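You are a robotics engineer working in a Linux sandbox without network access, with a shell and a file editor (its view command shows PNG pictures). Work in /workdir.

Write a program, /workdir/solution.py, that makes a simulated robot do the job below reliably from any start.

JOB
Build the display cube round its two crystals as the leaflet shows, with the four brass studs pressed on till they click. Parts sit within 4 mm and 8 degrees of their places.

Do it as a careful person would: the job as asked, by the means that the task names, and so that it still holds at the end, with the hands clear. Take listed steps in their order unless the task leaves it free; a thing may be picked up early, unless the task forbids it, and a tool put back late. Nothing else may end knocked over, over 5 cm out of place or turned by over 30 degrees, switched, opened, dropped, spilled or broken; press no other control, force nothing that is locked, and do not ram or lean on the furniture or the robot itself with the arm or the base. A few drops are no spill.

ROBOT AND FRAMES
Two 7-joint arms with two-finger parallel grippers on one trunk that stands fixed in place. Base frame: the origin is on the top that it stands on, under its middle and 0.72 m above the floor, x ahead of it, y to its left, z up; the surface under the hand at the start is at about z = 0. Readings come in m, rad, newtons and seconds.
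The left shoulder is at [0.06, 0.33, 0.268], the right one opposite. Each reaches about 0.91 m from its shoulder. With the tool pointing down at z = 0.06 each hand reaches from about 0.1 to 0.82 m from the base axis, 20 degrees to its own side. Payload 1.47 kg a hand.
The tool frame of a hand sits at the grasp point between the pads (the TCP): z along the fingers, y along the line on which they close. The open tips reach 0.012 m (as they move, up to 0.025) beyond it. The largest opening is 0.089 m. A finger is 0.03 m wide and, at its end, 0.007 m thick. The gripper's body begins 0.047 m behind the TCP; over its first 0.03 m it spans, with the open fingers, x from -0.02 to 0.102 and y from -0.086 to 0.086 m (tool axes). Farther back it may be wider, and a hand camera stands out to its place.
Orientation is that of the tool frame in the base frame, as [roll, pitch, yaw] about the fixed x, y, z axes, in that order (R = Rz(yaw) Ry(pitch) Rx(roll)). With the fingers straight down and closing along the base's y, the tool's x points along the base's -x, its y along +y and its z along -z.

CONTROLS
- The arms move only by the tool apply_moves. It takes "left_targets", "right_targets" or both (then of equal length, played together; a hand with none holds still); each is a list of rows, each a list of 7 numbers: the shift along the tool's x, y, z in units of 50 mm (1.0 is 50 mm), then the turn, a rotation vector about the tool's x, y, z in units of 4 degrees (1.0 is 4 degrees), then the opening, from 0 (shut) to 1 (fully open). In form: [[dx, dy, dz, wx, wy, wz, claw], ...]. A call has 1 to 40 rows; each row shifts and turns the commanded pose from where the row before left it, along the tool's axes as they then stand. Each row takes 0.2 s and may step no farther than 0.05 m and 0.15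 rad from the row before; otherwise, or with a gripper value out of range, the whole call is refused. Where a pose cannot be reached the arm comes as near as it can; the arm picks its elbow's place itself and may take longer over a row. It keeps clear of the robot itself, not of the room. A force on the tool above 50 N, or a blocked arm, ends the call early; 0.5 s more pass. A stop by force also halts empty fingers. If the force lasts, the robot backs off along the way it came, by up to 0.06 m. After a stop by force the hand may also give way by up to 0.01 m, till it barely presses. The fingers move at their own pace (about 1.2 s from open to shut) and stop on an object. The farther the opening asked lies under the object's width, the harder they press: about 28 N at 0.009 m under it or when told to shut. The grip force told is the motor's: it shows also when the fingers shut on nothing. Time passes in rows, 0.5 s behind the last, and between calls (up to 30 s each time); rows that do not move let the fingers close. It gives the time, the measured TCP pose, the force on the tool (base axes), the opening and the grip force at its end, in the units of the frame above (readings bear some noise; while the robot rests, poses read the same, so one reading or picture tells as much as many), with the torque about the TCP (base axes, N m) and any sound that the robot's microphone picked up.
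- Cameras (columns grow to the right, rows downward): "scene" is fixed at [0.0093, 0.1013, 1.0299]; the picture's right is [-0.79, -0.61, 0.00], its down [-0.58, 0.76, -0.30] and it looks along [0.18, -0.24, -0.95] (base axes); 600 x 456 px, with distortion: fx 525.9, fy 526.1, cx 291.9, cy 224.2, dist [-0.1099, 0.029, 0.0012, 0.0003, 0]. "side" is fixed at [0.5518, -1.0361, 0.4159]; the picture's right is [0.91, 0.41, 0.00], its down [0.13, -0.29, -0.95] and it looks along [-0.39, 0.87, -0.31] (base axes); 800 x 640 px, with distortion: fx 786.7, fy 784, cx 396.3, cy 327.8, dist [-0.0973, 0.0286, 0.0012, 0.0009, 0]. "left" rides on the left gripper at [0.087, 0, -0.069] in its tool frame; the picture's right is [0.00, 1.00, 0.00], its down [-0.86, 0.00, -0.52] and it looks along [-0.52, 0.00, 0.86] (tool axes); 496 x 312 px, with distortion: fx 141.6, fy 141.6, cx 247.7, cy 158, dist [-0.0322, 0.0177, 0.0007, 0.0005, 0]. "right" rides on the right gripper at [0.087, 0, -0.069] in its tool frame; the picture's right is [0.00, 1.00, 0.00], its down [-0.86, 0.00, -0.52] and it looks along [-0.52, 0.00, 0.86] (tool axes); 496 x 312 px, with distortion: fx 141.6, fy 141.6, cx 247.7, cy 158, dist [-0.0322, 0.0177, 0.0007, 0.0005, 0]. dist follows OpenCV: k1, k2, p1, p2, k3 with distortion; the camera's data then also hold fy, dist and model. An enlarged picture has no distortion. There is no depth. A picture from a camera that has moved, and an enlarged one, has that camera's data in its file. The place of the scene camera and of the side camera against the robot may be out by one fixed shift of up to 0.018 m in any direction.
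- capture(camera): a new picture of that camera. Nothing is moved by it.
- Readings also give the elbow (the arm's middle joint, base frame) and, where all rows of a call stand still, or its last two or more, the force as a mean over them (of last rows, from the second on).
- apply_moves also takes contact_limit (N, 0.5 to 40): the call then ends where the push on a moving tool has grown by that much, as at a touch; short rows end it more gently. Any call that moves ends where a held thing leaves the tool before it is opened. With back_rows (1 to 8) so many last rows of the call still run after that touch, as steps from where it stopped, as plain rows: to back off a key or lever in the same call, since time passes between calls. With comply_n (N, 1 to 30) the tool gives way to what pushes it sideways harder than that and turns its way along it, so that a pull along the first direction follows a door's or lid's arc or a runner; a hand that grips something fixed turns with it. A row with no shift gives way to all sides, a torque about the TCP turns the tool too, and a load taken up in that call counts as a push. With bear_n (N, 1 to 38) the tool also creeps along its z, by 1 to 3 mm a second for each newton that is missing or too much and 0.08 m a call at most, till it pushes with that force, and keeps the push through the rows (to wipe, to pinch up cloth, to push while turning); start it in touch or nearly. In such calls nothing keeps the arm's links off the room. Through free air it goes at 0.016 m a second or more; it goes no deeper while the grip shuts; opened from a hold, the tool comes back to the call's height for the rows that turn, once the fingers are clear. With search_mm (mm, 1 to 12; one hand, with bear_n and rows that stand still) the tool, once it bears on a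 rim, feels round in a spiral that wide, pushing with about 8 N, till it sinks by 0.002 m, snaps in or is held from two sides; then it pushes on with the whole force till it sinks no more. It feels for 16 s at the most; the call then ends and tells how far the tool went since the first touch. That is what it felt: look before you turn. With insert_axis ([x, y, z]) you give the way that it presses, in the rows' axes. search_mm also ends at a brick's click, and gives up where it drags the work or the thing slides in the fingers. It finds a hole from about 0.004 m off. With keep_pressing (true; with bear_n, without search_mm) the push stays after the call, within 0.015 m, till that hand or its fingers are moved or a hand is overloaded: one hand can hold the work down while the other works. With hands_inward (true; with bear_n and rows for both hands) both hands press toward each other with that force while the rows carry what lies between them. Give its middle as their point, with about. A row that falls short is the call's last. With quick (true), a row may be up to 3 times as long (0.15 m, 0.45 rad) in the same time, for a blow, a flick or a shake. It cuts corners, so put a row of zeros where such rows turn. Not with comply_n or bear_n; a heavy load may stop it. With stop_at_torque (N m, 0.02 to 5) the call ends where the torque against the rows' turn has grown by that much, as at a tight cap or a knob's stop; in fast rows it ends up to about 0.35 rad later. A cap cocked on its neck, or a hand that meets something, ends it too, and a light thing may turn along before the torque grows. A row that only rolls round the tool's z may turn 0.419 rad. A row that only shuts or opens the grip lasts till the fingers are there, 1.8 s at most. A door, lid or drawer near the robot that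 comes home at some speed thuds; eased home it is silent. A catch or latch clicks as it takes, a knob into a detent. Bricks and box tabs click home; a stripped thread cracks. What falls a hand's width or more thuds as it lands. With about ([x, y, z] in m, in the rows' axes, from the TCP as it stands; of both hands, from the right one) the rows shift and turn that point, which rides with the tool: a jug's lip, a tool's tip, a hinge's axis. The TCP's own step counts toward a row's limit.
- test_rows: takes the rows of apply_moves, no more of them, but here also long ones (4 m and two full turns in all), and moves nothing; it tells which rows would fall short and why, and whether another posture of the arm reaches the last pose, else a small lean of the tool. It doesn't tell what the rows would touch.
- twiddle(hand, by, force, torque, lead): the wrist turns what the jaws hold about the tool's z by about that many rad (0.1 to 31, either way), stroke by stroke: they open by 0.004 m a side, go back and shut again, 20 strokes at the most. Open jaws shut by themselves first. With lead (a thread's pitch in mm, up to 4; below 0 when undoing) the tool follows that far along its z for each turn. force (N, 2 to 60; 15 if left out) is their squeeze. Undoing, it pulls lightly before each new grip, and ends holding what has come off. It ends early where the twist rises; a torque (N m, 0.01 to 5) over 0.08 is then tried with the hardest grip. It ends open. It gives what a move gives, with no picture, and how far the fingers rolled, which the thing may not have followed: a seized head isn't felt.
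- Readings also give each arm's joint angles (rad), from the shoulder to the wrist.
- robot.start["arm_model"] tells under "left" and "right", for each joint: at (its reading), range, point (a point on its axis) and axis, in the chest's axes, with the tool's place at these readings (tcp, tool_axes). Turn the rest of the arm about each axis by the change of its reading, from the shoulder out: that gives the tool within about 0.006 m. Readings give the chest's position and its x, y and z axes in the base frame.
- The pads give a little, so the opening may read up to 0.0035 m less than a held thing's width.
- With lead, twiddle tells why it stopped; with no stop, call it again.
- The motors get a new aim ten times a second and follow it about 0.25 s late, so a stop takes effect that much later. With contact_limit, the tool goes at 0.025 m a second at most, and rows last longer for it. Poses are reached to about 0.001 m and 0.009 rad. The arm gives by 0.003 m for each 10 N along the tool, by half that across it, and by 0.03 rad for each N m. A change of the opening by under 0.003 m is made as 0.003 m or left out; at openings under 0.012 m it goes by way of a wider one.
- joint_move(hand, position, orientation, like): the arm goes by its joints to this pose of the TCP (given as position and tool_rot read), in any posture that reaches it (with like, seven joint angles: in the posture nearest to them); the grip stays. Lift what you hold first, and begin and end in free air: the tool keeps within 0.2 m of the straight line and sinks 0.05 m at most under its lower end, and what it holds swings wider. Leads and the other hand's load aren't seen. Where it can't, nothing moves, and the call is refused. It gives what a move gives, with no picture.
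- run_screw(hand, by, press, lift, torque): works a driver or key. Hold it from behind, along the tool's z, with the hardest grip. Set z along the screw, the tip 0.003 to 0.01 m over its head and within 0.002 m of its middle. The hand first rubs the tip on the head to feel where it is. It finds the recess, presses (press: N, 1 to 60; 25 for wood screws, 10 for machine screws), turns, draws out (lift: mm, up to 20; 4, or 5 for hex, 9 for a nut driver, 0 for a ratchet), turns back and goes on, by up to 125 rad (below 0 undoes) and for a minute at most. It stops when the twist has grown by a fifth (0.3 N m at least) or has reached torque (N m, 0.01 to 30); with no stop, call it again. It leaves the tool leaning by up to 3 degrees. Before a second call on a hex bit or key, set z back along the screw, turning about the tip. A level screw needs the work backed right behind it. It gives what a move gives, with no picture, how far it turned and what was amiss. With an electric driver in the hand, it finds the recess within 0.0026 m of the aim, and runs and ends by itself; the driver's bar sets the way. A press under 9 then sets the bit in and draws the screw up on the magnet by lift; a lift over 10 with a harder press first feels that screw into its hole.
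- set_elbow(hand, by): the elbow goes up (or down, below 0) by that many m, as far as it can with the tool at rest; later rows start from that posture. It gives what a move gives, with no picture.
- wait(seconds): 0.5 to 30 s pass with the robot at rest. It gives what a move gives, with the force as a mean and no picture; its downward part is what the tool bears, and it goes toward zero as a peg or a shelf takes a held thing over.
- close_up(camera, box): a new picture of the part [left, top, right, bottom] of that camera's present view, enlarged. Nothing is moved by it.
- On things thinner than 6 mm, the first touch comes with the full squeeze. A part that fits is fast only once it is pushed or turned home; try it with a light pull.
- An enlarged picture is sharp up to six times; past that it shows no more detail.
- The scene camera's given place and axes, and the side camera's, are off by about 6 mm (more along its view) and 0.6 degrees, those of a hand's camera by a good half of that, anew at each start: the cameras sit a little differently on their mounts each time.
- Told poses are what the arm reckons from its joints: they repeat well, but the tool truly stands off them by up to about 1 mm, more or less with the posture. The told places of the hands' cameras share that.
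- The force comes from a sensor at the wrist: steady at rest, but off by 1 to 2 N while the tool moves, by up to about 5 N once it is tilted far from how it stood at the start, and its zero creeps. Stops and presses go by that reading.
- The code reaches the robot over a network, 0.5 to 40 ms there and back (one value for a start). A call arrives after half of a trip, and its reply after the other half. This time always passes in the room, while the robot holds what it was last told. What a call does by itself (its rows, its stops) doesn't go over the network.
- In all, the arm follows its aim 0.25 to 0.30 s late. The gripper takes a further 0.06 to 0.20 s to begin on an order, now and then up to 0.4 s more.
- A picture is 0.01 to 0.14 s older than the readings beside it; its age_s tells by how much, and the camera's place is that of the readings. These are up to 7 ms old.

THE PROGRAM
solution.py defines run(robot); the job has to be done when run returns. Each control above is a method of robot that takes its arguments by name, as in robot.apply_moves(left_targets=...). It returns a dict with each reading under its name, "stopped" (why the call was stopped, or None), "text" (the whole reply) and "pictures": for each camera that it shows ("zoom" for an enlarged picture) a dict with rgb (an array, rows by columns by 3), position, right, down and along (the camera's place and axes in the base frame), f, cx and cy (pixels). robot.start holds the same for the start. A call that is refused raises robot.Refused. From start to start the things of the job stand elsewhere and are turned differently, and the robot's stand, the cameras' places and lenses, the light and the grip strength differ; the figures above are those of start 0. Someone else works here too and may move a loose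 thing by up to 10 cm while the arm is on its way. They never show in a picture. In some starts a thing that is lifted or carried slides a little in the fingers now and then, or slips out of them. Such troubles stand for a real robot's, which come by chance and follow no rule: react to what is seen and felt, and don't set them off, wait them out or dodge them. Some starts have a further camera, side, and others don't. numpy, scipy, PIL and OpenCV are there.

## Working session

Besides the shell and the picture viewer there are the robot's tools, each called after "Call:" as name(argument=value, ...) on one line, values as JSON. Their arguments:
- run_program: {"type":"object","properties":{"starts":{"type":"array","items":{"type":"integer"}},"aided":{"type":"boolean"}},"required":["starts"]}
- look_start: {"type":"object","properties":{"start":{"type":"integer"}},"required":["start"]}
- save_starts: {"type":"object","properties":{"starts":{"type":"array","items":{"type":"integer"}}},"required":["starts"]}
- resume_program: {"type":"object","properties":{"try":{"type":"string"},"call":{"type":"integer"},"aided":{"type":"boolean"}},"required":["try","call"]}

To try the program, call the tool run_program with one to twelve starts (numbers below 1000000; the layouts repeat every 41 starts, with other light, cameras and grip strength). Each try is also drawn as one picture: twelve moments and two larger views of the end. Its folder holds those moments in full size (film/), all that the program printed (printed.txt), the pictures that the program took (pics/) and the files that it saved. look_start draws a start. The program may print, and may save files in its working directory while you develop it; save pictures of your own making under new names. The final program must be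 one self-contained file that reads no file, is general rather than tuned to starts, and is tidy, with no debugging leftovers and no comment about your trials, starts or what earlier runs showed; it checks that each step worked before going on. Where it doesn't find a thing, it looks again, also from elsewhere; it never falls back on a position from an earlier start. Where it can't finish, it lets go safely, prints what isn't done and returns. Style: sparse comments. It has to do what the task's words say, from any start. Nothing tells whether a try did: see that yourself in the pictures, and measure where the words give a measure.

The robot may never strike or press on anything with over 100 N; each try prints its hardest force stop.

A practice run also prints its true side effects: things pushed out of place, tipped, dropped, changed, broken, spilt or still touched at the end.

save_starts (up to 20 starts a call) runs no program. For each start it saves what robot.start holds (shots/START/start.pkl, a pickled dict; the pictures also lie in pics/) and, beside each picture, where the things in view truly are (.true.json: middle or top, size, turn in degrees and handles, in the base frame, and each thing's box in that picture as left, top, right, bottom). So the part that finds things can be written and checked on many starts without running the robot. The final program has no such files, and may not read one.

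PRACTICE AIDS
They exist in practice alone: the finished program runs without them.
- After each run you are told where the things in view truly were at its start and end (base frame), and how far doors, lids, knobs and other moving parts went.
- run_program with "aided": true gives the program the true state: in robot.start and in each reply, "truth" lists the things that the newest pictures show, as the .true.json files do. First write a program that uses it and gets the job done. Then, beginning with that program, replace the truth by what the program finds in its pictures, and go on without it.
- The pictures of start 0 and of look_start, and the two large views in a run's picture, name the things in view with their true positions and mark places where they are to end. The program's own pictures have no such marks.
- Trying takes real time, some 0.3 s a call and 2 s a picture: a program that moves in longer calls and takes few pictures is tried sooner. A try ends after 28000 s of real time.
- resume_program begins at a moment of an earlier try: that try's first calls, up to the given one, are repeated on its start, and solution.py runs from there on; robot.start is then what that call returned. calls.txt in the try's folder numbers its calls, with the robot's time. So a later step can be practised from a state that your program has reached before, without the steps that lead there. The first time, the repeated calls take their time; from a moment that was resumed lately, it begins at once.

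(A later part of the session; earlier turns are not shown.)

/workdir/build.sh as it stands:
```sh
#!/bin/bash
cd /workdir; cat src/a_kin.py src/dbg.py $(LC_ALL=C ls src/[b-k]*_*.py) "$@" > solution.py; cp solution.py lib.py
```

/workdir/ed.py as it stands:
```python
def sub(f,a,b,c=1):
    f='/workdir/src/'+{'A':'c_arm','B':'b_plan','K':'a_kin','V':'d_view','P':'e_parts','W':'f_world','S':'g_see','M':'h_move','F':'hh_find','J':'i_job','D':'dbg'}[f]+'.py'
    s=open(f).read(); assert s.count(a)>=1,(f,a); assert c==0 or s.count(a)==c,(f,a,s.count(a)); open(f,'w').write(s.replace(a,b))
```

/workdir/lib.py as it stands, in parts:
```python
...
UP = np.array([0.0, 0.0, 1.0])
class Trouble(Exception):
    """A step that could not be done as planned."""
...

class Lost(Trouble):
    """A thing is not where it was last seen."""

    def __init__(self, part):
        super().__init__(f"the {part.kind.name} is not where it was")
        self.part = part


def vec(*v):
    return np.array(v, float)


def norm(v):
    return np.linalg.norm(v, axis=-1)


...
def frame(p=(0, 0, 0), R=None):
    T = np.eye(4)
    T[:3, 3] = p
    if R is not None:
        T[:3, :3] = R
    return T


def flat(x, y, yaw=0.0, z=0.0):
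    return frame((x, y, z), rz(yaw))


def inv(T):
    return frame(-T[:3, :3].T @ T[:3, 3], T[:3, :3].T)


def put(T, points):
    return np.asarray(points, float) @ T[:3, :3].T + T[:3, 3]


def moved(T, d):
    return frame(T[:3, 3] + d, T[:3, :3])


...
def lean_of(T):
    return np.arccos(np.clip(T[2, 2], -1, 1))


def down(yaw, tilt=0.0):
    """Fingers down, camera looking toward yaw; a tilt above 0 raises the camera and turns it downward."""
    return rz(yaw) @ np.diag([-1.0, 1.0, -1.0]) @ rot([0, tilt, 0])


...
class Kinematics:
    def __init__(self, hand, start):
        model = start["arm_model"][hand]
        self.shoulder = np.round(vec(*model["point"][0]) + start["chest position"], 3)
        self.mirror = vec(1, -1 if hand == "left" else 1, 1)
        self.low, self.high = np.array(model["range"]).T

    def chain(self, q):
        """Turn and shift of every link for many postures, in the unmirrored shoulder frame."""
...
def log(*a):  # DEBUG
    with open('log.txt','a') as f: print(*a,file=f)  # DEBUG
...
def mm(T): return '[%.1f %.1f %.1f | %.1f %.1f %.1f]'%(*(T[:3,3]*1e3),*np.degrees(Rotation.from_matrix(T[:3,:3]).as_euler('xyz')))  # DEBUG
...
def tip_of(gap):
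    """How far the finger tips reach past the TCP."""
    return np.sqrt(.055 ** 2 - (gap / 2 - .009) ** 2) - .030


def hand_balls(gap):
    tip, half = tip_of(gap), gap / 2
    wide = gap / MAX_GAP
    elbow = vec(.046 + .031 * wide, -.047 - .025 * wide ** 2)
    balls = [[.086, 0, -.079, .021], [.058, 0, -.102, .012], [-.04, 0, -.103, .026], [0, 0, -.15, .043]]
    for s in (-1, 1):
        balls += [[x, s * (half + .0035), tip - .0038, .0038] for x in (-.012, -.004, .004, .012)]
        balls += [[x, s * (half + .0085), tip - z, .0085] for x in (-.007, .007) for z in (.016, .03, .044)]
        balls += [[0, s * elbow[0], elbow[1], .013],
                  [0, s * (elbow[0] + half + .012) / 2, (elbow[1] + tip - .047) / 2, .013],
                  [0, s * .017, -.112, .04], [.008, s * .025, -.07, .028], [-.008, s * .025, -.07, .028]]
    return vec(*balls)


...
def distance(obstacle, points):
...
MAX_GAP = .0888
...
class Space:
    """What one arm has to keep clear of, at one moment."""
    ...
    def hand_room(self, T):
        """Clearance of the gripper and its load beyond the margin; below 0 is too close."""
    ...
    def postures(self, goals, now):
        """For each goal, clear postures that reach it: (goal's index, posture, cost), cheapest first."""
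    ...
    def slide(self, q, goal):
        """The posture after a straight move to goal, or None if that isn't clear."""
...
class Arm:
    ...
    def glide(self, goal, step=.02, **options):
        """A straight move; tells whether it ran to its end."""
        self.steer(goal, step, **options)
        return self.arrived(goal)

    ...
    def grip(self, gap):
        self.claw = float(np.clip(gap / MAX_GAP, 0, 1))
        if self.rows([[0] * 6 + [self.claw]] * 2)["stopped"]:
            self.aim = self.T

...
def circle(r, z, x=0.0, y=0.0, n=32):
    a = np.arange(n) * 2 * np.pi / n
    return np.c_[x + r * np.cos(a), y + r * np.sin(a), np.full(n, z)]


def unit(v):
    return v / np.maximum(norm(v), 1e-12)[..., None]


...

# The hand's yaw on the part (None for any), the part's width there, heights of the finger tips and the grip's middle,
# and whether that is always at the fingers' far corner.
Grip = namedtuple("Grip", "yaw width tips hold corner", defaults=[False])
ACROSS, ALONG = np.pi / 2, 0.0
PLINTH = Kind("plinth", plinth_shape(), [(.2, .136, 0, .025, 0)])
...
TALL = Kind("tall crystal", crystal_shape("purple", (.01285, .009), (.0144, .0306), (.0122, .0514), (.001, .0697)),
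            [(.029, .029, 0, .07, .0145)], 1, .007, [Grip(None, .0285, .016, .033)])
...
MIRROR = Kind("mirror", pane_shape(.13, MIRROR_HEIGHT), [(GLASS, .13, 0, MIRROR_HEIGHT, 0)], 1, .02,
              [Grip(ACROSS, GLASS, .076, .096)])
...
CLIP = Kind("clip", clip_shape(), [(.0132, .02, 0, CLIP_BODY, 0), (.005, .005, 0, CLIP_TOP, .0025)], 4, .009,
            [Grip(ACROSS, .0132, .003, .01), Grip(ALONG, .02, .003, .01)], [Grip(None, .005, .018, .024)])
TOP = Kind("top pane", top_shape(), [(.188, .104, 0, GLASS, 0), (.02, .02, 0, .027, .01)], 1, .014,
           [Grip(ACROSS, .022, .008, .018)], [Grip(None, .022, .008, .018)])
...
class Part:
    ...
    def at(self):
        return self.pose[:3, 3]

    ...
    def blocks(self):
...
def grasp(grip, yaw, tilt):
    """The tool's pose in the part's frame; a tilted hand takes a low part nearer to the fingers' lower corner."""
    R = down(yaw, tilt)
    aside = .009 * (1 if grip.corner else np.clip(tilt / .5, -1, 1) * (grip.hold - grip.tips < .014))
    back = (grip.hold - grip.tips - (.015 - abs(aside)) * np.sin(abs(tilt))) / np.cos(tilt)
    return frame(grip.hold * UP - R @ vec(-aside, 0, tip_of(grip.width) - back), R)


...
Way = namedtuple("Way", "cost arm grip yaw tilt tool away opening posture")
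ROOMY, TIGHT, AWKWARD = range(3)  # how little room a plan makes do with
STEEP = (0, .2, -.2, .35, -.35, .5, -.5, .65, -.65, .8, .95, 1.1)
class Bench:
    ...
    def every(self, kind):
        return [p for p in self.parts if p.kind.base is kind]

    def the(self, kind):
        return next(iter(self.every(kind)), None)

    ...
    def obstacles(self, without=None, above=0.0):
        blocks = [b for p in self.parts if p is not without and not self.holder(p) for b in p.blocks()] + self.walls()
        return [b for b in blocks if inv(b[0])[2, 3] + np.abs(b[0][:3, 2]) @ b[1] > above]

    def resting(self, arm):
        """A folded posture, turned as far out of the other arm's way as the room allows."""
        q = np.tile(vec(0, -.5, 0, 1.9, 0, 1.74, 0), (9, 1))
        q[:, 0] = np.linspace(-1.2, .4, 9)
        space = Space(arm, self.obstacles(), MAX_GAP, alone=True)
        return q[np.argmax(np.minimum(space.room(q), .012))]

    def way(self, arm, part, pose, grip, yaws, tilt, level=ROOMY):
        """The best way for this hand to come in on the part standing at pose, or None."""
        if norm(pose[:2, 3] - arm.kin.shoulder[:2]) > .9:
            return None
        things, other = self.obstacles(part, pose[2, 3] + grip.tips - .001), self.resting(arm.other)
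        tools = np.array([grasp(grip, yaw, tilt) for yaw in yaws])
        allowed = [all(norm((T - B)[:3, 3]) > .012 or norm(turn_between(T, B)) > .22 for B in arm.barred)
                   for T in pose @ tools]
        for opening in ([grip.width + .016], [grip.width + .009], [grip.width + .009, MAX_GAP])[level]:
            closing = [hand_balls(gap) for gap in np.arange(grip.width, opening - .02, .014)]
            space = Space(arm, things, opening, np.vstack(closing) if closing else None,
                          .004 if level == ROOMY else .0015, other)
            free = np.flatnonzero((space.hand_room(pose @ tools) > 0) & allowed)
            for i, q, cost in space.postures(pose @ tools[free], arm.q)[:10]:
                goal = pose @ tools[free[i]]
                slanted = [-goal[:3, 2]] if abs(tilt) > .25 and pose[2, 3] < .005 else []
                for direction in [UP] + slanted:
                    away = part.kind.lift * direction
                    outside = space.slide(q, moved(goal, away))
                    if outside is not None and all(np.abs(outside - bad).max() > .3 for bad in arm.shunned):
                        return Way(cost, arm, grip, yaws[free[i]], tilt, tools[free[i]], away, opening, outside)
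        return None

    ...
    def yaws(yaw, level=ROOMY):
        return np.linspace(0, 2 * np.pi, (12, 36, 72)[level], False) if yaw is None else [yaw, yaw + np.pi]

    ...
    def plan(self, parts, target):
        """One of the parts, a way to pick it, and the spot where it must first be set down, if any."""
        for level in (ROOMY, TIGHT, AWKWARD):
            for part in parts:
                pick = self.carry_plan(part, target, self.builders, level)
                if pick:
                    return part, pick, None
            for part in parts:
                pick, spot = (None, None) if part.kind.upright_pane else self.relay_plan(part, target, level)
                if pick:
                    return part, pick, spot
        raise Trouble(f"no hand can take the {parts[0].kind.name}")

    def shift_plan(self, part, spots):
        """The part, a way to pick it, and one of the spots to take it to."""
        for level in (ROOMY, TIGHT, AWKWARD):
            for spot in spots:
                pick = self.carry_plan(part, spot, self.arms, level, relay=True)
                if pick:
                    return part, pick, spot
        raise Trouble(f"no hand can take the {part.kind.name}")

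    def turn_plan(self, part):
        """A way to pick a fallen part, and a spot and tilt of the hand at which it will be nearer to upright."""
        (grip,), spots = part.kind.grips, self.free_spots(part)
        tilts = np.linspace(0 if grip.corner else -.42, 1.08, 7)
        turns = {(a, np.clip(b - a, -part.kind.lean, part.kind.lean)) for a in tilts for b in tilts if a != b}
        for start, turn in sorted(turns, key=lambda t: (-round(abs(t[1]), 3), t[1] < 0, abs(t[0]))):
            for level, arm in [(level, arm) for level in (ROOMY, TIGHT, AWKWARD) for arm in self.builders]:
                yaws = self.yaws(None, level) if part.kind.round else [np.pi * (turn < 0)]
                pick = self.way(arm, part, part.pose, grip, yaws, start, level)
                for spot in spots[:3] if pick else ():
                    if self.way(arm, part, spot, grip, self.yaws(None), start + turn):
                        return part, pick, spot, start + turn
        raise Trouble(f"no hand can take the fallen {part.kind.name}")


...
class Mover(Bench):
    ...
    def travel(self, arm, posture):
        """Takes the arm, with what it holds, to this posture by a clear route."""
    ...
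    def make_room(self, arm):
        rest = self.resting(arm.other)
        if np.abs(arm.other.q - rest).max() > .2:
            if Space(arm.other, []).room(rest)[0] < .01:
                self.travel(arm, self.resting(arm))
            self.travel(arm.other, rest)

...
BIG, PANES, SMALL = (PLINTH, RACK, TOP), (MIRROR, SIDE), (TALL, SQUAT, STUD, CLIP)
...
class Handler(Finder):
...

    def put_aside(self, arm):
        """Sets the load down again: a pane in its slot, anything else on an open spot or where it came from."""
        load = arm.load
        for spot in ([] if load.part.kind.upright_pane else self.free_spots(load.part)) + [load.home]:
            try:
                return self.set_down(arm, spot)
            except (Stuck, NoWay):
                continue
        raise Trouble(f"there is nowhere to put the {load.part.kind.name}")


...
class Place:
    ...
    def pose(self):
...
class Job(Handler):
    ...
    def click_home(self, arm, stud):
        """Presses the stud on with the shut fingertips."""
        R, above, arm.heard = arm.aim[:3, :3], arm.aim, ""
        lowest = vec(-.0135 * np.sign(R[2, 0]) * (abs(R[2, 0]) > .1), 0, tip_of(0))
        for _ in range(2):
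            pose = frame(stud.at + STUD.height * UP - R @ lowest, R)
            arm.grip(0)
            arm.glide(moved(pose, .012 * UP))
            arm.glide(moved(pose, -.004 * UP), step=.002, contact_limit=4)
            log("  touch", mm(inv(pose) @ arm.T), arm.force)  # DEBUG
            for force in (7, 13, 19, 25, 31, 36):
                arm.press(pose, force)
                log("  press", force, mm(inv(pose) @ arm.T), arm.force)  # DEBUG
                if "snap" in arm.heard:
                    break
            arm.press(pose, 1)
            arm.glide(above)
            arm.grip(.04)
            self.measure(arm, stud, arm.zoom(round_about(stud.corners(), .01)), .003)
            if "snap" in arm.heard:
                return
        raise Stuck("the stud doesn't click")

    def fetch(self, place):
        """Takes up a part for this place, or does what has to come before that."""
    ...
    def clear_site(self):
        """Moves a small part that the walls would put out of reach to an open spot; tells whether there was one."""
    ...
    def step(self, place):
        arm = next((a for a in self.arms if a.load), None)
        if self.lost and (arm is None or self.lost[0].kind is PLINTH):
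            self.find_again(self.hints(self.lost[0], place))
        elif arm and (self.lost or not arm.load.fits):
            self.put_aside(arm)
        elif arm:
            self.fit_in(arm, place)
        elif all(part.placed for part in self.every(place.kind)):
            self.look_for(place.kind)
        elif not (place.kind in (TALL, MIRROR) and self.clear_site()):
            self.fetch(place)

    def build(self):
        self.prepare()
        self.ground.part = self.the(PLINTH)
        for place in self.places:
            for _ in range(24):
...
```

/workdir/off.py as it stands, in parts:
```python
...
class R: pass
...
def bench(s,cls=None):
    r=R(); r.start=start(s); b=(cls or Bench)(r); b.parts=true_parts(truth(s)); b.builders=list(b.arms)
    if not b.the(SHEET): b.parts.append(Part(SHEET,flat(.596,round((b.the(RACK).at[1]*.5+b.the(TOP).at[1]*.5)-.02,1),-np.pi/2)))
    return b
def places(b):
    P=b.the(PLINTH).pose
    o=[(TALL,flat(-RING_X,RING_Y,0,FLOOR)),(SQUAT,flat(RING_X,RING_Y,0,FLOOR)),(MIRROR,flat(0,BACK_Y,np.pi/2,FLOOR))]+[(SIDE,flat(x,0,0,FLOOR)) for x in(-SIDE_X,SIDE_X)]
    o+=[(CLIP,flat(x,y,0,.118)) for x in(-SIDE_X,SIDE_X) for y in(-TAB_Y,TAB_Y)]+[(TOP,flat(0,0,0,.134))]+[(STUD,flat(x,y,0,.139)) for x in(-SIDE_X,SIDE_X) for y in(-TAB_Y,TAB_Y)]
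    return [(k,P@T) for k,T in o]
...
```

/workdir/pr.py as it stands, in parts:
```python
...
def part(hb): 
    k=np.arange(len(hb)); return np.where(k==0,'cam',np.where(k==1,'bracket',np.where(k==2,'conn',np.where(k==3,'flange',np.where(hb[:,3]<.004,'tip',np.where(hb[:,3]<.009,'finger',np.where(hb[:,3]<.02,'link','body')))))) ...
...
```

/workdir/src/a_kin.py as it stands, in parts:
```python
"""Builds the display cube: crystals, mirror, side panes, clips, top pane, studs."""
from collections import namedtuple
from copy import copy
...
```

```bash
cd /workdir && python3 - <<'EOF'
from ed import *
sub('K','''class Lost(Trouble):
''','''class OutOfReach(Trouble):
    def __init__(self, part):
        super().__init__(f"no hand can take the {part.kind.name}")
        self.part = part


class Lost(Trouble):
''')
sub('K','''        self.low, self.high = np.array(model["range"]).T
''','''        self.low, self.high = np.array(model["range"]).T
        self.low[1] = -1.06  # the upper arm doesn't lean far back
''')
sub('W','''raise Trouble(f"no hand can take the {parts[0].kind.name}")''','raise OutOfReach(parts[0])')
sub('W','''raise Trouble(f"no hand can take the {part.kind.name}")''','raise OutOfReach(part)')
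sub('W','''        raise Trouble(f"no hand can take the fallen {part.kind.name}")
''','''        raise OutOfReach(part)

    def shove_plan(self, part):
        """A stroke of the shut fingertips that pushes a part toward the open: arm, posture above it, start and end."""
        others, radius = self.obstacles(part, part.at[2] + .002), part.kind.radius
        trails = part.at + circle(1, 0, n=16)[:, None] * np.linspace(0, .07, 8)[:, None]
        low, high = (np.min([distance(b, trails + z * UP) for b in others + self.stand], 0) for z in (.008, .08))
        worth = np.minimum(low, .04) + np.minimum(high, .12)
        worth[np.minimum.accumulate(low, 1) < min(low[0, 0], radius) - .001] = 0
        gains = worth[:, 2:] - worth[0, 0] - .1 * norm(trails[:, 2:] - part.at)
        turns = [down(yaw, tilt) for tilt in STEEP for yaw in self.yaws(None, TIGHT)]
        tools = np.array([frame(.003 * UP - R @ fingertip(R), R) for R in turns])
        for k in np.argsort(-gains.max(1))[:np.sum(gains.max(1) > 0)]:
            end = trails[k, 2 + gains[k].argmax()]
            heading = unit(end - part.at)
            points = np.linspace(part.at - (radius + .018) * heading, end - .018 * heading, 6)
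            strokes = np.array([frame(p) @ tools for p in points])
            askew = np.abs(np.sin(2 * np.arcsin((tools[:, :3, 1] @ heading).clip(-1, 1))))
            for arm in self.arms:
                before, during = (Space(arm, things, 0, margin=.0015, other=self.resting(arm.other))
                                  for things in (others + part.blocks(), others))
                free = np.flatnonzero(np.min([before.hand_room(strokes[0]), *map(during.hand_room, strokes)], 0) > 0)
                free = free[np.argsort(askew[free] + lean_of(-tools[free].T))[:30]]
                for i, q, _ in sorted(before.postures(strokes[0, free], arm.q), key=lambda f: f[2] + .05 * f[0])[:10]:
                    start, stop = strokes[[0, -1], free[i]]
                    above, there = before.slide(q, moved(start, .06 * UP)), during.slide(q, stop)
                    if above is not None and there is not None and during.slide(there, moved(stop, .06 * UP)) is not None:
                        return arm, above, start, stop, end
        return None
''')
sub('W','''        for opening in ([grip.width + .016], [grip.width + .009], [grip.width + .009, MAX_GAP])[level]:
            closing = [hand_balls(gap) for gap in np.arange(grip.width, opening - .02, .014)]
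            space = Space(arm, things, opening, np.vstack(closing) if closing else None,
                          .004 if level == ROOMY else .0015, other)
            free = np.flatnonzero((space.hand_room(pose @ tools) > 0) & allowed)
            for i, q, cost in space.postures(pose @ tools[free], arm.q)[:10]:
                goal = pose @ tools[free[i]]
                slanted = [-goal[:3, 2]] if abs(tilt) > .25 and pose[2, 3] < .005 else []
                for direction in [UP] + slanted:
                    away = part.kind.lift * direction
                    outside = space.slide(q, moved(goal, away))
                    if outside is not None and all(np.abs(outside - bad).max() > .3 for bad in arm.shunned):
                        return Way(cost, arm, grip, yaws[free[i]], tilt, tools[free[i]], away, opening, outside)
''','''        opening, margin = (grip.width + .016, .004) if level == ROOMY else (grip.width + .009, .0015)
        space = Space(arm, things, opening, margin=margin, other=other)
        free = np.flatnonzero((space.hand_room(pose @ tools) > 0) & allowed)
        for i, q, cost in space.postures(pose @ tools[free], arm.q)[:10]:
            goal = pose @ tools[free[i]]
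            slanted = [-goal[:3, 2]] if abs(tilt) > .25 and pose[2, 3] < .005 else []
            for direction in [UP] + slanted:
                away = part.kind.lift * direction
                outside = space.slide(q, moved(goal, away))
                if outside is not None and all(np.abs(outside - bad).max() > .3 for bad in arm.shunned):
                    return Way(cost, arm, grip, yaws[free[i]], tilt, tools[free[i]], away, opening, outside)
''')
sub('B','''def hand_balls(gap):''','''def fingertip(R):
    """The lowest place on the shut fingers' ends, in the frame of a tool that is turned by R."""
    return vec(-.0135 * np.sign(R[2, 0]) * (abs(R[2, 0]) > .1), 0, tip_of(0))


def hand_balls(gap):''')
sub('J','''        lowest = vec(-.0135 * np.sign(R[2, 0]) * (abs(R[2, 0]) > .1), 0, tip_of(0))
''','')
sub('J','STUD.height * UP - R @ lowest, R)','STUD.height * UP - R @ fingertip(R), R)')
sub('J','''    def put_aside(self, arm):''','''    def shove(self, part):
        """Pushes a small part that no hand can take toward the open; failing that, allows the failed grips again."""
        stroke = part.kind.base in SMALL and self.shove_plan(part)
        if not stroke:
            if not any(arm.shunned or arm.barred for arm in self.arms):
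                raise Trouble(f"no hand can take the {part.kind.name}")
            for arm in self.arms:
                arm.shunned, arm.barred = [], []
            return
        arm, posture, start, stop, end = stroke
        log("shove", part.kind.name, arm.name, mm(part.pose), mm(start), mm(stop))  # DEBUG
        self.make_room(arm)
        arm.grip(0)
        self.travel(arm, posture)
        if arm.glide(start, contact_limit=5) and arm.glide(stop, step=.004, contact_limit=6):
            part.pose = moved(part.pose, end - part.at)
            arm.glide(moved(stop, .004 * unit((start - stop)[:3, 3])))
        log("  shoved", mm(arm.T), arm.force, arm.reply["stopped"])  # DEBUG
        arm.glide(moved(arm.aim, .06 * UP), step=.012)
        raise Lost(part)

    def put_aside(self, arm):''')
sub('J','''        elif not (place.kind in (TALL, MIRROR) and self.clear_site()):
            self.fetch(place)
''','''        else:
            try:
                if not (place.kind in (TALL, MIRROR) and self.clear_site()):
                    self.fetch(place)
            except OutOfReach as trouble:
                self.shove(trouble.part)
''')
EOF
./build.sh; cat > sh1.py <<'EOF'
from off import *
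def built(s,n):
    b=bench(s,Job)
    for a in b.arms: a.q=b.resting(a)
    for k,T in places(b)[:n]:
        p=min([p for p in b.every(k) if not p.placed],key=lambda p:norm(p.at-T[:3,3])); p.pose,p.placed=T,True
    return b
def attempt(b,p,target):
    out=[]
    for _ in range(4):
        t0=time.time()
        try:
            r=b.turn_plan(p) if p.kind.lean else b.plan([p],target); out.append('OK %.0fs'%(time.time()-t0)); break
        except OutOfReach:
            t1=time.time(); st=b.shove_plan(p)
            if not st: out.append('NOSHOVE'); break
            arm,_,start,stop,end=st; h=unit(end-p.at)
            out.append('shove %s %s tilt %.2f y.h %.2f (%.0f+%.0fs)'%(arm.name[0],((end-p.at)[:2]*1e3).round(),np.arccos(-start[2,2]),start[:3,1]@h,t1-t0,time.time()-t1)); p.pose=moved(p.pose,end-p.at)
    return out
if __name__=='__main__':
    b=built(35,8); p=min(b.every(CLIP),key=lambda p:norm(p.at[:2]-[.15,-.327])); p.placed=False; print(p.at, attempt(b,p,places(b)[8][1]))
    b=built(21,5); p=min(b.every(CLIP),key=lambda p:norm(p.at[:2]-[.292,-.283])); p.kind=CLIP.forms[1]; p.pose=flat(.2775,-.2548,np.radians(-22)); print(attempt(b,p,None))
EOF
python3 sh1.py
```

```text
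[ 0.15  -0.327  0.   ] ['NOSHOVE']
['shove r [-55. -23.] tilt 0.80 y.h -0.79 (3+2s)', 'OK 3s']
```

```bash
cd /workdir && cat > sh2.py <<'EOF'
from sh1 import *
b=built(35,8); part=min(b.every(CLIP),key=lambda p:norm(p.at[:2]-[.15,-.327])); part.placed=False
print([a.kin.shoulder for a in b.arms]); print([(p.kind.name,p.at[:2].round(3)) for p in b.parts if norm(p.at-part.at)<.2])
others, radius = b.obstacles(part, .002), part.kind.radius
turns=[(yaw,tilt) for tilt in STEEP for yaw in b.yaws(None,TIGHT)]
tools=np.array([frame(.003*UP-R@fingertip(R),R) for R in [down(*t) for t in turns]])
arm=b.arms[1]
for h in circle(1,0,n=16):
  row=[]
  for off in (0,.004,.008):
    pts=np.linspace(part.at-(radius+.012)*h,part.at+.012*h,6)+[off,0,0]
    st=np.array([frame(p)@tools for p in pts])
    be,du=(Space(arm,t,0,margin=.0015) for t in (others+part.blocks(),others))
    r=np.min([be.hand_room(st[0]),*map(du.hand_room,st)],0); k=r.argmax()
    row.append('%.1f (yaw %.0f tilt %.2f) n%d'%(r[k]*1e3,np.degrees(turns[k][0]),turns[k][1],(r>0).sum()))
  print(np.degrees(np.arctan2(h[1],h[0])).round(),row)
EOF
python3 sh2.py
```

```text
[array([0.06 , 0.33 , 0.268]), array([ 0.06 , -0.33 ,  0.268])]
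[('clip', array([ 0.15 , -0.327])), ('top pane', array([ 0.339, -0.327])), ('stud', array([ 0.147, -0.138]))]
0.0 ['-21.5 (yaw 320 tilt 1.10) n0', '-18.4 (yaw 320 tilt 1.10) n0', '-15.1 (yaw 50 tilt 1.10) n0']
23.0 ['-19.9 (yaw 350 tilt 1.10) n0', '-16.6 (yaw 40 tilt 1.10) n0', '-13.2 (yaw 40 tilt 1.10) n0']
45.0 ['-14.4 (yaw 300 tilt 1.10) n0', '-11.1 (yaw 300 tilt 1.10) n0', '-7.8 (yaw 300 tilt 1.10) n0']
68.0 ['-6.8 (yaw 30 tilt 1.10) n0', '-3.5 (yaw 300 tilt 1.10) n0', '-0.1 (yaw 300 tilt 1.10) n0']
90.0 ['-1.5 (yaw 320 tilt 1.10) n0', '2.1 (yaw 320 tilt 1.10) n7', '4.5 (yaw 310 tilt 1.10) n22']
112.0 ['-4.1 (yaw 10 tilt 1.10) n0', '-0.6 (yaw 10 tilt 1.10) n0', '2.3 (yaw 30 tilt 1.10) n16']
135.0 ['-7.8 (yaw 10 tilt 1.10) n0', '-4.3 (yaw 10 tilt 1.10) n0', '-0.9 (yaw 10 tilt 1.10) n0']
158.0 ['-10.5 (yaw 320 tilt 1.10) n0', '-7.0 (yaw 320 tilt 1.10) n0', '-3.6 (yaw 320 tilt 1.10) n0']
180.0 ['-11.7 (yaw 50 tilt 1.10) n0', '-8.2 (yaw 50 tilt 1.10) n0', '-4.6 (yaw 50 tilt 1.10) n0']
-158.0 ['-10.9 (yaw 0 tilt 1.10) n0', '-7.5 (yaw 0 tilt 1.10) n0', '-4.1 (yaw 310 tilt 1.10) n0']
-135.0 ['-8.5 (yaw 310 tilt 1.10) n0', '-5.0 (yaw 310 tilt 1.10) n0', '-1.5 (yaw 310 tilt 1.10) n0']
-113.0 ['-4.8 (yaw 40 tilt 1.10) n0', '-1.3 (yaw 40 tilt 1.10) n0', '2.2 (yaw 40 tilt 1.10) n10']
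-90.0 ['-1.2 (yaw 0 tilt 1.10) n0', '2.1 (yaw 40 tilt 1.10) n8', '5.7 (yaw 40 tilt 1.10) n27']
-67.0 ['-5.2 (yaw 20 tilt 1.10) n0', '-1.8 (yaw 20 tilt 1.10) n0', '1.6 (yaw 20 tilt 1.10) n5']
-45.0 ['-13.0 (yaw 20 tilt 1.10) n0', '-9.8 (yaw 20 tilt 1.10) n0', '-6.6 (yaw 20 tilt 1.10) n0']
-23.0 ['-19.0 (yaw 330 tilt 1.10) n0', '-15.8 (yaw 10 tilt 1.10) n0', '-12.5 (yaw 10 tilt 1.10) n0']
```

```bash
cd /workdir && python3 - <<'EOF'
from ed import *
sub('P','''# The hand's yaw on the part (None for any), the part's width there, heights of the finger tips and the grip's middle,
# and whether that is always at the fingers' far corner.
Grip = namedtuple("Grip", "yaw width tips hold corner", defaults=[False])''','''# The hand's yaw on the part (None for any), the part's width there, heights of the finger tips and the grip's middle,
# whether that is always at the fingers' far corner, and how far a tilted hand stays short of the part's middle.
Grip = namedtuple("Grip", "yaw width tips hold corner short", defaults=[False, 0.0])''')
sub('P','''[Grip(None, .005, .018, .024)])''','''
            [Grip(None, .005, .018, .024), Grip(ACROSS, .0132, .003, .01, short=.008)])''')
sub('P',''' .003, .01)], \n''',''' .003, .01)],\n''')
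sub('P','''    return frame(grip.hold * UP - R @ vec(-aside, 0, tip_of(grip.width) - back), R)''','''    middle = grip.hold * UP - grip.short * unit(R[:, 2] * [1, 1, 0]) * (tilt != 0)
    return frame(middle - R @ vec(-aside, 0, tip_of(grip.width) - back), R)''')
sub('W','''        for k in np.argsort(-gains.max(1))[:np.sum(gains.max(1) > 0)]:
            end = trails[k, 2 + gains[k].argmax()]
            heading = unit(end - part.at)
            points = np.linspace(part.at - (radius + .018) * heading, end - .018 * heading, 6)
            strokes = np.array([frame(p) @ tools for p in points])
''','''        for aside, k in product((0, .005, -.005), np.argsort(-gains.max(1))[:np.sum(gains.max(1) > 0)]):
            end = trails[k, 2 + gains[k].argmax()]
            heading = unit(end - part.at)
            points = np.linspace(part.at - (radius + .018) * heading, end - .018 * heading, 6)
            strokes = np.array([frame(p + aside * np.cross(UP, heading)) @ tools for p in points])
''')
EOF
head -14 src/a_kin.py; sed -i 's/^from collections import namedtuple/from collections import namedtuple\nfrom itertools import product/' src/a_kin.py; ./build.sh; cat >> sh1.py <<'EOF'
    b=built(35,8); p=min(b.every(CLIP),key=lambda p:norm(p.at[:2]-[.15,-.327])); p.placed=False
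    r=b.plan([p],places(b)[8][1]); print(r[1].grip,r[1].tilt,r[1].arm.name)
    st=b.shove_plan(p); print(st and (st[0].name,mm(st[2]),mm(st[3])))
EOF
python3 sh1.py
```

```text
"""Builds the display cube: crystals, mirror, side panes, clips, top pane, studs."""
from collections import namedtuple
from copy import copy

import cv2
import numpy as np
from scipy.optimize import least_squares
from scipy.spatial.transform import Rotation

# ---------------------------------------------------------------- geometry

HANDS = ("left", "right")
UP = np.array([0.0, 0.0, 1.0])

[ 0.15  -0.327  0.   ] ['OK 5s']
['shove r [-55. -23.] tilt 0.80 y.h -0.79 (4+2s)', 'OK 3s']
Grip(yaw=1.5707963267948966, width=0.0132, tips=0.003, hold=0.01, corner=False, short=0.008) 1.1 right
('right', '[170.5 -297.0 26.0 | 180.0 -63.0 180.0]', '[170.5 -379.0 26.0 | 180.0 -63.0 180.0]')
```

```bash
cd /workdir && cat > mc.py <<'EOF'
from sh1 import *
rng=np.random.default_rng(int(sys.argv[1]))
for it in range(int(sys.argv[2])):
    s=int(rng.integers(40)); n=int(rng.choice([0,1,5,6,7,8,10,11,12,13])); b=built(s,n); kind,target=places(b)[n]
    p=[q for q in b.every(kind) if not q.placed][0]; p.kind=kind.forms[rng.integers(len(kind.forms))]
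    while True:
        at=p.at+rng.uniform()*(target[:3,3]-p.at)*rng.integers(2)+rng.normal(0,.04,3); at[2]=.004
        if min(distance(o,at) for o in b.obstacles(p)+b.stand)>p.kind.radius*.8: break
    p.pose=flat(*at[:2],rng.uniform(0,6.28))
    r=attempt(b,p,target)
    print(s,n,kind.name,round(np.degrees(p.kind.lean)),at[:2].round(3),'rel',put(inv(b.the(PLINTH).pose),at)[:2].round(3),r,flush=True)
EOF
cp lib.py /tmp/lib_mc.py; (OMP_NUM_THREADS=1 OPENBLAS_NUM_THREADS=1 nohup python3 mc.py 1 150 > mc1.txt 2>&1 &) ; sleep 45; cat mc1.txt
```

```text
18 8 clip 90 [0.132 0.092] rel [ 0.326 -0.205] ['OK 1s']
10 7 clip 90 [ 0.174 -0.38 ] rel [-0.406  0.007] ['OK 3s']
4 6 clip 0 [0.093 0.044] rel [ 0.239 -0.218] ['OK 3s']
2 5 clip 90 [ 0.181 -0.304] rel [ 0.205 -0.141] ['shove r [ 23. -55.] tilt 0.95 y.h -0.98 (3+1s)', 'OK 2s']
29 1 squat crystal 73 [ 0.465 -0.046] rel [0.02  0.135] ['OK 2s']
30 13 stud 90 [ 0.222 -0.241] rel [-0.288  0.017] ['OK 3s']
8 8 clip 90 [ 0.208 -0.227] rel [0.071 0.141] ['shove l [ 55. -23.] tilt 0.35 y.h -0.04 (5+1s)', 'OK 1s']
21 12 stud 0 [ 0.568 -0.387] rel [ 0.409 -0.13 ] ['OK 0s']
34 13 stud 0 [ 0.221 -0.373] rel [ 0.373 -0.091] ['OK 0s']
```

Call:
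run_program(starts=[76,62,66,73,77,71], aided=true)

```text
start 76: the program ran to its end; ended at 643 s after 410 calls; force stops 0; side effects: none; picture: runs/029_start76/film.png
truly, at the start (base frame, m): cube plinth middle [0.262, -0.05, 0.02], turned -90.0 degrees; tall crystal middle [0.411, 0.016, 0.035], turned 20.0 degrees; squat crystal middle [0.13, -0.065, 0.022], turned -166.0 degrees; mirror pane middle [0.397, 0.212, 0.066], turned -88.0 degrees; side pane middle [0.246, 0.248, 0.065], turned -88.0 degrees; side pane middle [0.249, 0.168, 0.065], turned -88.0 degrees; chrome clip middle [0.212, -0.29, 0.015], turned 13.0 degrees; chrome clip middle [0.337, -0.18, 0.015], turned -68.0 degrees; chrome clip middle [0.15, -0.327, 0.015], turned 71.0 degrees; chrome clip middle [0.253, -0.193, 0.015], turned 173.0 degrees; top pane middle [0.339, -0.327, 0.014], turned 74.0 degrees; brass stud middle [0.147, -0.138, 0.008], turned 85.0 degrees; brass stud middle [0.138, 0.009, 0.008], turned 77.0 degrees; brass stud middle [-0.012, -0.143, 0.008], turned 4.0 degrees; brass stud middle [0.401, -0.076, 0.008], turned -138.0 degrees; display cube leaflet middle [0.546, -0.05, 0.133], turned -90.0 degrees
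truly, at the end (base frame, m): cube plinth middle [0.262, -0.05, 0.02], turned -90.0 degrees; tall crystal middle [0.255, -0.019, 0.053], turned 109.0 degrees; squat crystal middle [0.253, -0.081, 0.04], turned 105.0 degrees; mirror pane middle [0.318, -0.049, 0.074], turned -90.0 degrees; side pane middle [0.262, -0.127, 0.073], turned -90.0 degrees; side pane middle [0.262, 0.028, 0.073], turned -90.0 degrees; chrome clip middle [0.231, -0.125, 0.133], turned -90.0 degrees; chrome clip middle [0.293, 0.028, 0.133], turned -91.0 degrees; chrome clip middle [0.134, -0.358, 0.015], turned 35.0 degrees; chrome clip middle [0.23, 0.028, 0.133], turned -91.0 degrees; top pane middle [0.339, -0.327, 0.014], turned 74.0 degrees; brass stud middle [0.147, -0.138, 0.008], turned 85.0 degrees; brass stud middle [0.138, 0.009, 0.008], turned 77.0 degrees; brass stud middle [-0.012, -0.143, 0.008], turned 4.0 degrees; brass stud middle [0.401, -0.076, 0.008], turned -138.0 degrees
stopped: no hand can take the clip
not done: clip, top pane, stud, stud, stud, stud

start 62: the program ran to its end; ended at 163 s after 123 calls; force stops 0; side effects: none; picture: runs/029_start62/film.png
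truly, at the start (base frame, m): cube plinth middle [0.223, -0.131, 0.02], turned -19.0 degrees; tall crystal middle [0.449, -0.195, 0.035], turned 57.0 degrees; squat crystal middle [0.393, -0.105, 0.022], turned 22.0 degrees; mirror pane middle [0.403, 0.163, 0.066], turned -80.0 degrees; side pane middle [0.248, 0.175, 0.065], turned -80.0 degrees; side pane middle [0.262, 0.096, 0.065], turned -80.0 degrees; chrome clip middle [0.292, -0.283, 0.015], turned -32.0 degrees; chrome clip middle [0.394, -0.157, 0.015], turned 39.0 degrees; chrome clip middle [0.119, -0.505, 0.015], turned 159.0 degrees; chrome clip middle [0.272, -0.405, 0.015], turned 130.0 degrees; top pane middle [0.377, -0.34, 0.014], turned -90.0 degrees; brass stud middle [0.455, -0.063, 0.008], turned 169.0 degrees; brass stud middle [0.156, -0.259, 0.008], turned 58.0 degrees; brass stud middle [0.531, -0.386, 0.008], turned 47.0 degrees; brass stud middle [0.12, -0.394, 0.008], turned 103.0 degrees; display cube leaflet middle [0.596, -0.1, 0.133], turned -90.0 degrees
truly, at the end (base frame, m): cube plinth middle [0.223, -0.131, 0.02], turned -19.0 degrees; tall crystal middle [0.189, -0.172, 0.032], turned -4.0 degrees; squat crystal middle [0.393, -0.105, 0.022], turned 22.0 degrees; mirror pane middle [0.403, 0.163, 0.066], turned -80.0 degrees; side pane middle [0.248, 0.175, 0.065], turned -80.0 degrees; side pane middle [0.262, 0.096, 0.065], turned -80.0 degrees; chrome clip middle [0.292, -0.283, 0.015], turned -32.0 degrees; chrome clip middle [0.394, -0.157, 0.015], turned 39.0 degrees; chrome clip middle [0.119, -0.505, 0.015], turned 159.0 degrees; chrome clip middle [0.272, -0.405, 0.015], turned 130.0 degrees; top pane middle [0.377, -0.34, 0.014], turned -90.0 degrees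; brass stud middle [0.455, -0.063, 0.008], turned 169.0 degrees; brass stud middle [0.156, -0.259, 0.008], turned 58.0 degrees; brass stud middle [0.531, -0.386, 0.008], turned 47.0 degrees; brass stud middle [0.12, -0.394, 0.008], turned 103.0 degrees
stopped: no hand can take the tall crystal
not done: tall crystal, squat crystal, mirror, side pane, side pane, clip, clip, clip, clip, top pane, stud, stud, stud, stud

start 66: the program ran to its end; ended at 1107 s after 745 calls; force stops 0; side effects: none; picture: runs/029_start66/film.png
truly, at the start (base frame, m): cube plinth middle [0.235, 0.073, 0.02], turned -176.0 degrees; tall crystal middle [0.348, -0.088, 0.035], turned -25.0 degrees; squat crystal middle [0.032, 0.206, 0.022], turned -15.0 degrees; mirror pane middle [0.397, 0.295, 0.066], turned -89.0 degrees; side pane middle [0.246, 0.333, 0.065], turned -89.0 degrees; side pane middle [0.248, 0.253, 0.065], turned -89.0 degrees; chrome clip middle [0.079, -0.013, 0.015], turned 32.0 degrees; chrome clip middle [0.217, -0.347, 0.015], turned 70.0 degrees; chrome clip middle [0.081, -0.131, 0.015], turned -129.0 degrees; chrome clip middle [0.17, -0.353, 0.015], turned -52.0 degrees; top pane middle [0.353, -0.266, 0.014], turned -104.0 degrees; brass stud middle [0.178, -0.129, 0.008], turned 58.0 degrees; brass stud middle [0.188, -0.052, 0.008], turned -28.0 degrees; brass stud middle [-0.022, -0.27, 0.008], turned -10.0 degrees; brass stud middle [0.228, -0.189, 0.008], turned 121.0 degrees; display cube leaflet middle [0.541, 0.033, 0.133], turned -90.0 degrees
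truly, at the end (base frame, m): cube plinth middle [0.235, 0.073, 0.02], turned -176.0 degrees; tall crystal middle [0.266, 0.083, 0.053], turned 69.0 degrees; squat crystal middle [0.204, 0.079, 0.04], turned 109.0 degrees; mirror pane middle [0.239, 0.017, 0.074], turned -176.0 degrees; side pane middle [0.157, 0.068, 0.073], turned -176.0 degrees; side pane middle [0.313, 0.078, 0.073], turned -176.0 degrees; chrome clip middle [0.315, 0.046, 0.133], turned 4.0 degrees; chrome clip middle [0.154, 0.1, 0.133], turned 4.0 degrees; chrome clip middle [0.311, 0.11, 0.133], turned 4.0 degrees; chrome clip middle [0.158, 0.036, 0.133], turned 4.0 degrees; top pane middle [0.234, 0.073, 0.148], turned -177.0 degrees; brass stud middle [0.315, 0.046, 0.147], turned 91.0 degrees; brass stud middle [0.311, 0.11, 0.147], turned 5.0 degrees; brass stud middle [0.158, 0.036, 0.147], turned 175.0 degrees; brass stud middle [0.154, 0.1, 0.147], turned 95.0 degrees; short branch middle [0.182, -0.718, 0.037], turned 90.0 degrees
the cube is built

start 73: the program ran to its end; ended at 942 s after 656 calls; force stops 0; side effects: none; picture: runs/029_start73/film.png
truly, at the start (base frame, m): cube plinth middle [0.322, 0.32, 0.02], turned -87.0 degrees; tall crystal middle [0.144, 0.214, 0.035], turned -39.0 degrees; squat crystal middle [0.436, 0.296, 0.022], turned 173.0 degrees; mirror pane middle [0.32, 0.573, 0.066], turned -84.0 degrees; side pane middle [0.167, 0.597, 0.065], turned -84.0 degrees; side pane middle [0.175, 0.518, 0.065], turned -84.0 degrees; chrome clip middle [0.218, 0.312, 0.015], turned -111.0 degrees; chrome clip middle [0.135, -0.025, 0.015], turned 102.0 degrees; chrome clip middle [0.205, 0.178, 0.015], turned -175.0 degrees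; chrome clip middle [0.11, 0.093, 0.015], turned 176.0 degrees; top pane middle [0.355, -0.036, 0.014], turned 174.0 degrees; brass stud middle [0.364, 0.169, 0.008], turned 56.0 degrees; brass stud middle [0.405, 0.065, 0.008], turned -65.0 degrees; brass stud middle [0.184, 0.049, 0.008], turned 119.0 degrees; brass stud middle [0.285, 0.106, 0.008], turned -21.0 degrees; display cube leaflet middle [0.596, 0.3, 0.133], turned -90.0 degrees
truly, at the end (base frame, m): cube plinth middle [0.307, 0.295, 0.02], turned -87.0 degrees; tall crystal middle [0.298, 0.326, 0.053], turned 53.0 degrees; squat crystal middle [0.301, 0.265, 0.04], turned -124.0 degrees; mirror pane middle [0.363, 0.298, 0.074], turned -87.0 degrees; side pane middle [0.312, 0.217, 0.073], turned -87.0 degrees; side pane middle [0.303, 0.373, 0.073], turned -87.0 degrees; chrome clip middle [0.334, 0.375, 0.133], turned 94.0 degrees; chrome clip middle [0.271, 0.371, 0.133], turned 93.0 degrees; chrome clip middle [0.28, 0.216, 0.133], turned 93.0 degrees; chrome clip middle [0.344, 0.219, 0.133], turned 93.0 degrees; top pane middle [0.307, 0.296, 0.148], turned -87.0 degrees; brass stud middle [0.344, 0.219, 0.147], turned -180.0 degrees; brass stud middle [0.334, 0.375, 0.147], turned -31.0 degrees; brass stud middle [0.28, 0.216, 0.147], turned 122.0 degrees; brass stud middle [0.271, 0.371, 0.147], turned 44.0 degrees; short branch middle [0.232, -0.552, 0.037], turned -90.0 degrees
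the cube is built

start 77: the program ran to its end; ended at 859 s after 605 calls; force stops 0; side effects: none; picture: runs/029_start77/film.png
truly, at the start (base frame, m): cube plinth middle [0.295, 0.225, 0.02], turned -96.0 degrees; tall crystal middle [0.431, 0.235, 0.035], turned -10.0 degrees; squat crystal middle [0.422, 0.099, 0.022], turned 178.0 degrees; mirror pane middle [0.346, 0.478, 0.066], turned -93.0 degrees; side pane middle [0.198, 0.525, 0.065], turned -93.0 degrees; side pane middle [0.194, 0.445, 0.065], turned -93.0 degrees; chrome clip middle [0.161, 0.139, 0.015], turned 129.0 degrees; chrome clip middle [0.394, -0.18, 0.015], turned 106.0 degrees; chrome clip middle [0.408, 0.158, 0.015], turned -89.0 degrees; chrome clip middle [0.229, -0.134, 0.015], turned -14.0 degrees; top pane middle [0.403, -0.049, 0.014], turned -108.0 degrees; brass stud middle [0.285, -0.003, 0.008], turned -74.0 degrees; brass stud middle [0.223, -0.048, 0.008], turned 110.0 degrees; brass stud middle [0.16, 0.291, 0.008], turned 28.0 degrees; brass stud middle [0.454, 0.172, 0.008], turned 110.0 degrees; display cube leaflet middle [0.596, 0.2, 0.133], turned -90.0 degrees
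truly, at the end (base frame, m): cube plinth middle [0.295, 0.225, 0.02], turned -96.0 degrees; tall crystal middle [0.29, 0.256, 0.053], turned 134.0 degrees; squat crystal middle [0.283, 0.196, 0.04], turned 172.0 degrees; mirror pane middle [0.35, 0.219, 0.074], turned -96.0 degrees; side pane middle [0.287, 0.147, 0.073], turned -96.0 degrees; side pane middle [0.302, 0.303, 0.073], turned -96.0 degrees; chrome clip middle [0.27, 0.306, 0.133], turned 84.0 degrees; chrome clip middle [0.32, 0.144, 0.133], turned 84.0 degrees; chrome clip middle [0.334, 0.299, 0.133], turned -96.0 degrees; chrome clip middle [0.256, 0.151, 0.133], turned -96.0 degrees; top pane middle [0.295, 0.225, 0.148], turned -94.0 degrees; brass stud middle [0.334, 0.299, 0.147], turned -56.0 degrees; brass stud middle [0.256, 0.151, 0.147], turned 103.0 degrees; brass stud middle [0.32, 0.144, 0.147], turned 161.0 degrees; brass stud middle [0.27, 0.306, 0.147], turned 130.0 degrees; short branch middle [0.232, -0.652, 0.037], turned -90.0 degrees
the cube is built

start 71: the program ran to its end; ended at 1057 s after 746 calls; force stops 0; side effects: none; picture: runs/029_start71/film.png
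truly, at the start (base frame, m): cube plinth middle [0.254, 0.045, 0.02], turned 87.0 degrees; tall crystal middle [0.171, 0.216, 0.035], turned -134.0 degrees; squat crystal middle [0.425, 0.136, 0.022], turned -168.0 degrees; mirror pane middle [0.444, 0.381, 0.066], turned -86.0 degrees; side pane middle [0.292, 0.41, 0.065], turned -86.0 degrees; side pane middle [0.297, 0.33, 0.065], turned -86.0 degrees; chrome clip middle [0.143, 0.112, 0.015], turned -85.0 degrees; chrome clip middle [0.197, -0.299, 0.015], turned 167.0 degrees; chrome clip middle [0.244, -0.092, 0.015], turned 94.0 degrees; chrome clip middle [0.16, -0.195, 0.015], turned -7.0 degrees; top pane middle [0.483, -0.235, 0.014], turned 11.0 degrees; brass stud middle [0.178, -0.157, 0.008], turned 178.0 degrees; brass stud middle [0.383, 0.06, 0.008], turned 47.0 degrees; brass stud middle [0.37, -0.095, 0.008], turned -46.0 degrees; brass stud middle [0.288, -0.248, 0.008], turned 26.0 degrees; display cube leaflet middle [0.596, 0.1, 0.133], turned -90.0 degrees
truly, at the end (base frame, m): cube plinth middle [0.254, 0.045, 0.02], turned 87.0 degrees; tall crystal middle [0.259, 0.014, 0.053], turned -138.0 degrees; squat crystal middle [0.263, 0.074, 0.04], turned 159.0 degrees; mirror pane middle [0.198, 0.048, 0.074], turned -93.0 degrees; side pane middle [0.259, 0.123, 0.073], turned -93.0 degrees; side pane middle [0.249, -0.033, 0.073], turned 87.0 degrees; chrome clip middle [0.227, 0.125, 0.133], turned -94.0 degrees; chrome clip middle [0.291, 0.121, 0.133], turned -94.0 degrees; chrome clip middle [0.216, -0.032, 0.133], turned 86.0 degrees; chrome clip middle [0.28, -0.036, 0.133], turned -94.0 degrees; top pane middle [0.253, 0.045, 0.148], turned 86.0 degrees; brass stud middle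 [0.216, -0.032, 0.147], turned 85.0 degrees; brass stud middle [0.227, 0.125, 0.147], turned 41.0 degrees; brass stud middle [0.28, -0.036, 0.147], turned -80.0 degrees; brass stud middle [0.291, 0.121, 0.147], turned 51.0 degrees; short branch middle [0.232, -0.668, 0.037], turned 90.0 degrees
the cube is built
```

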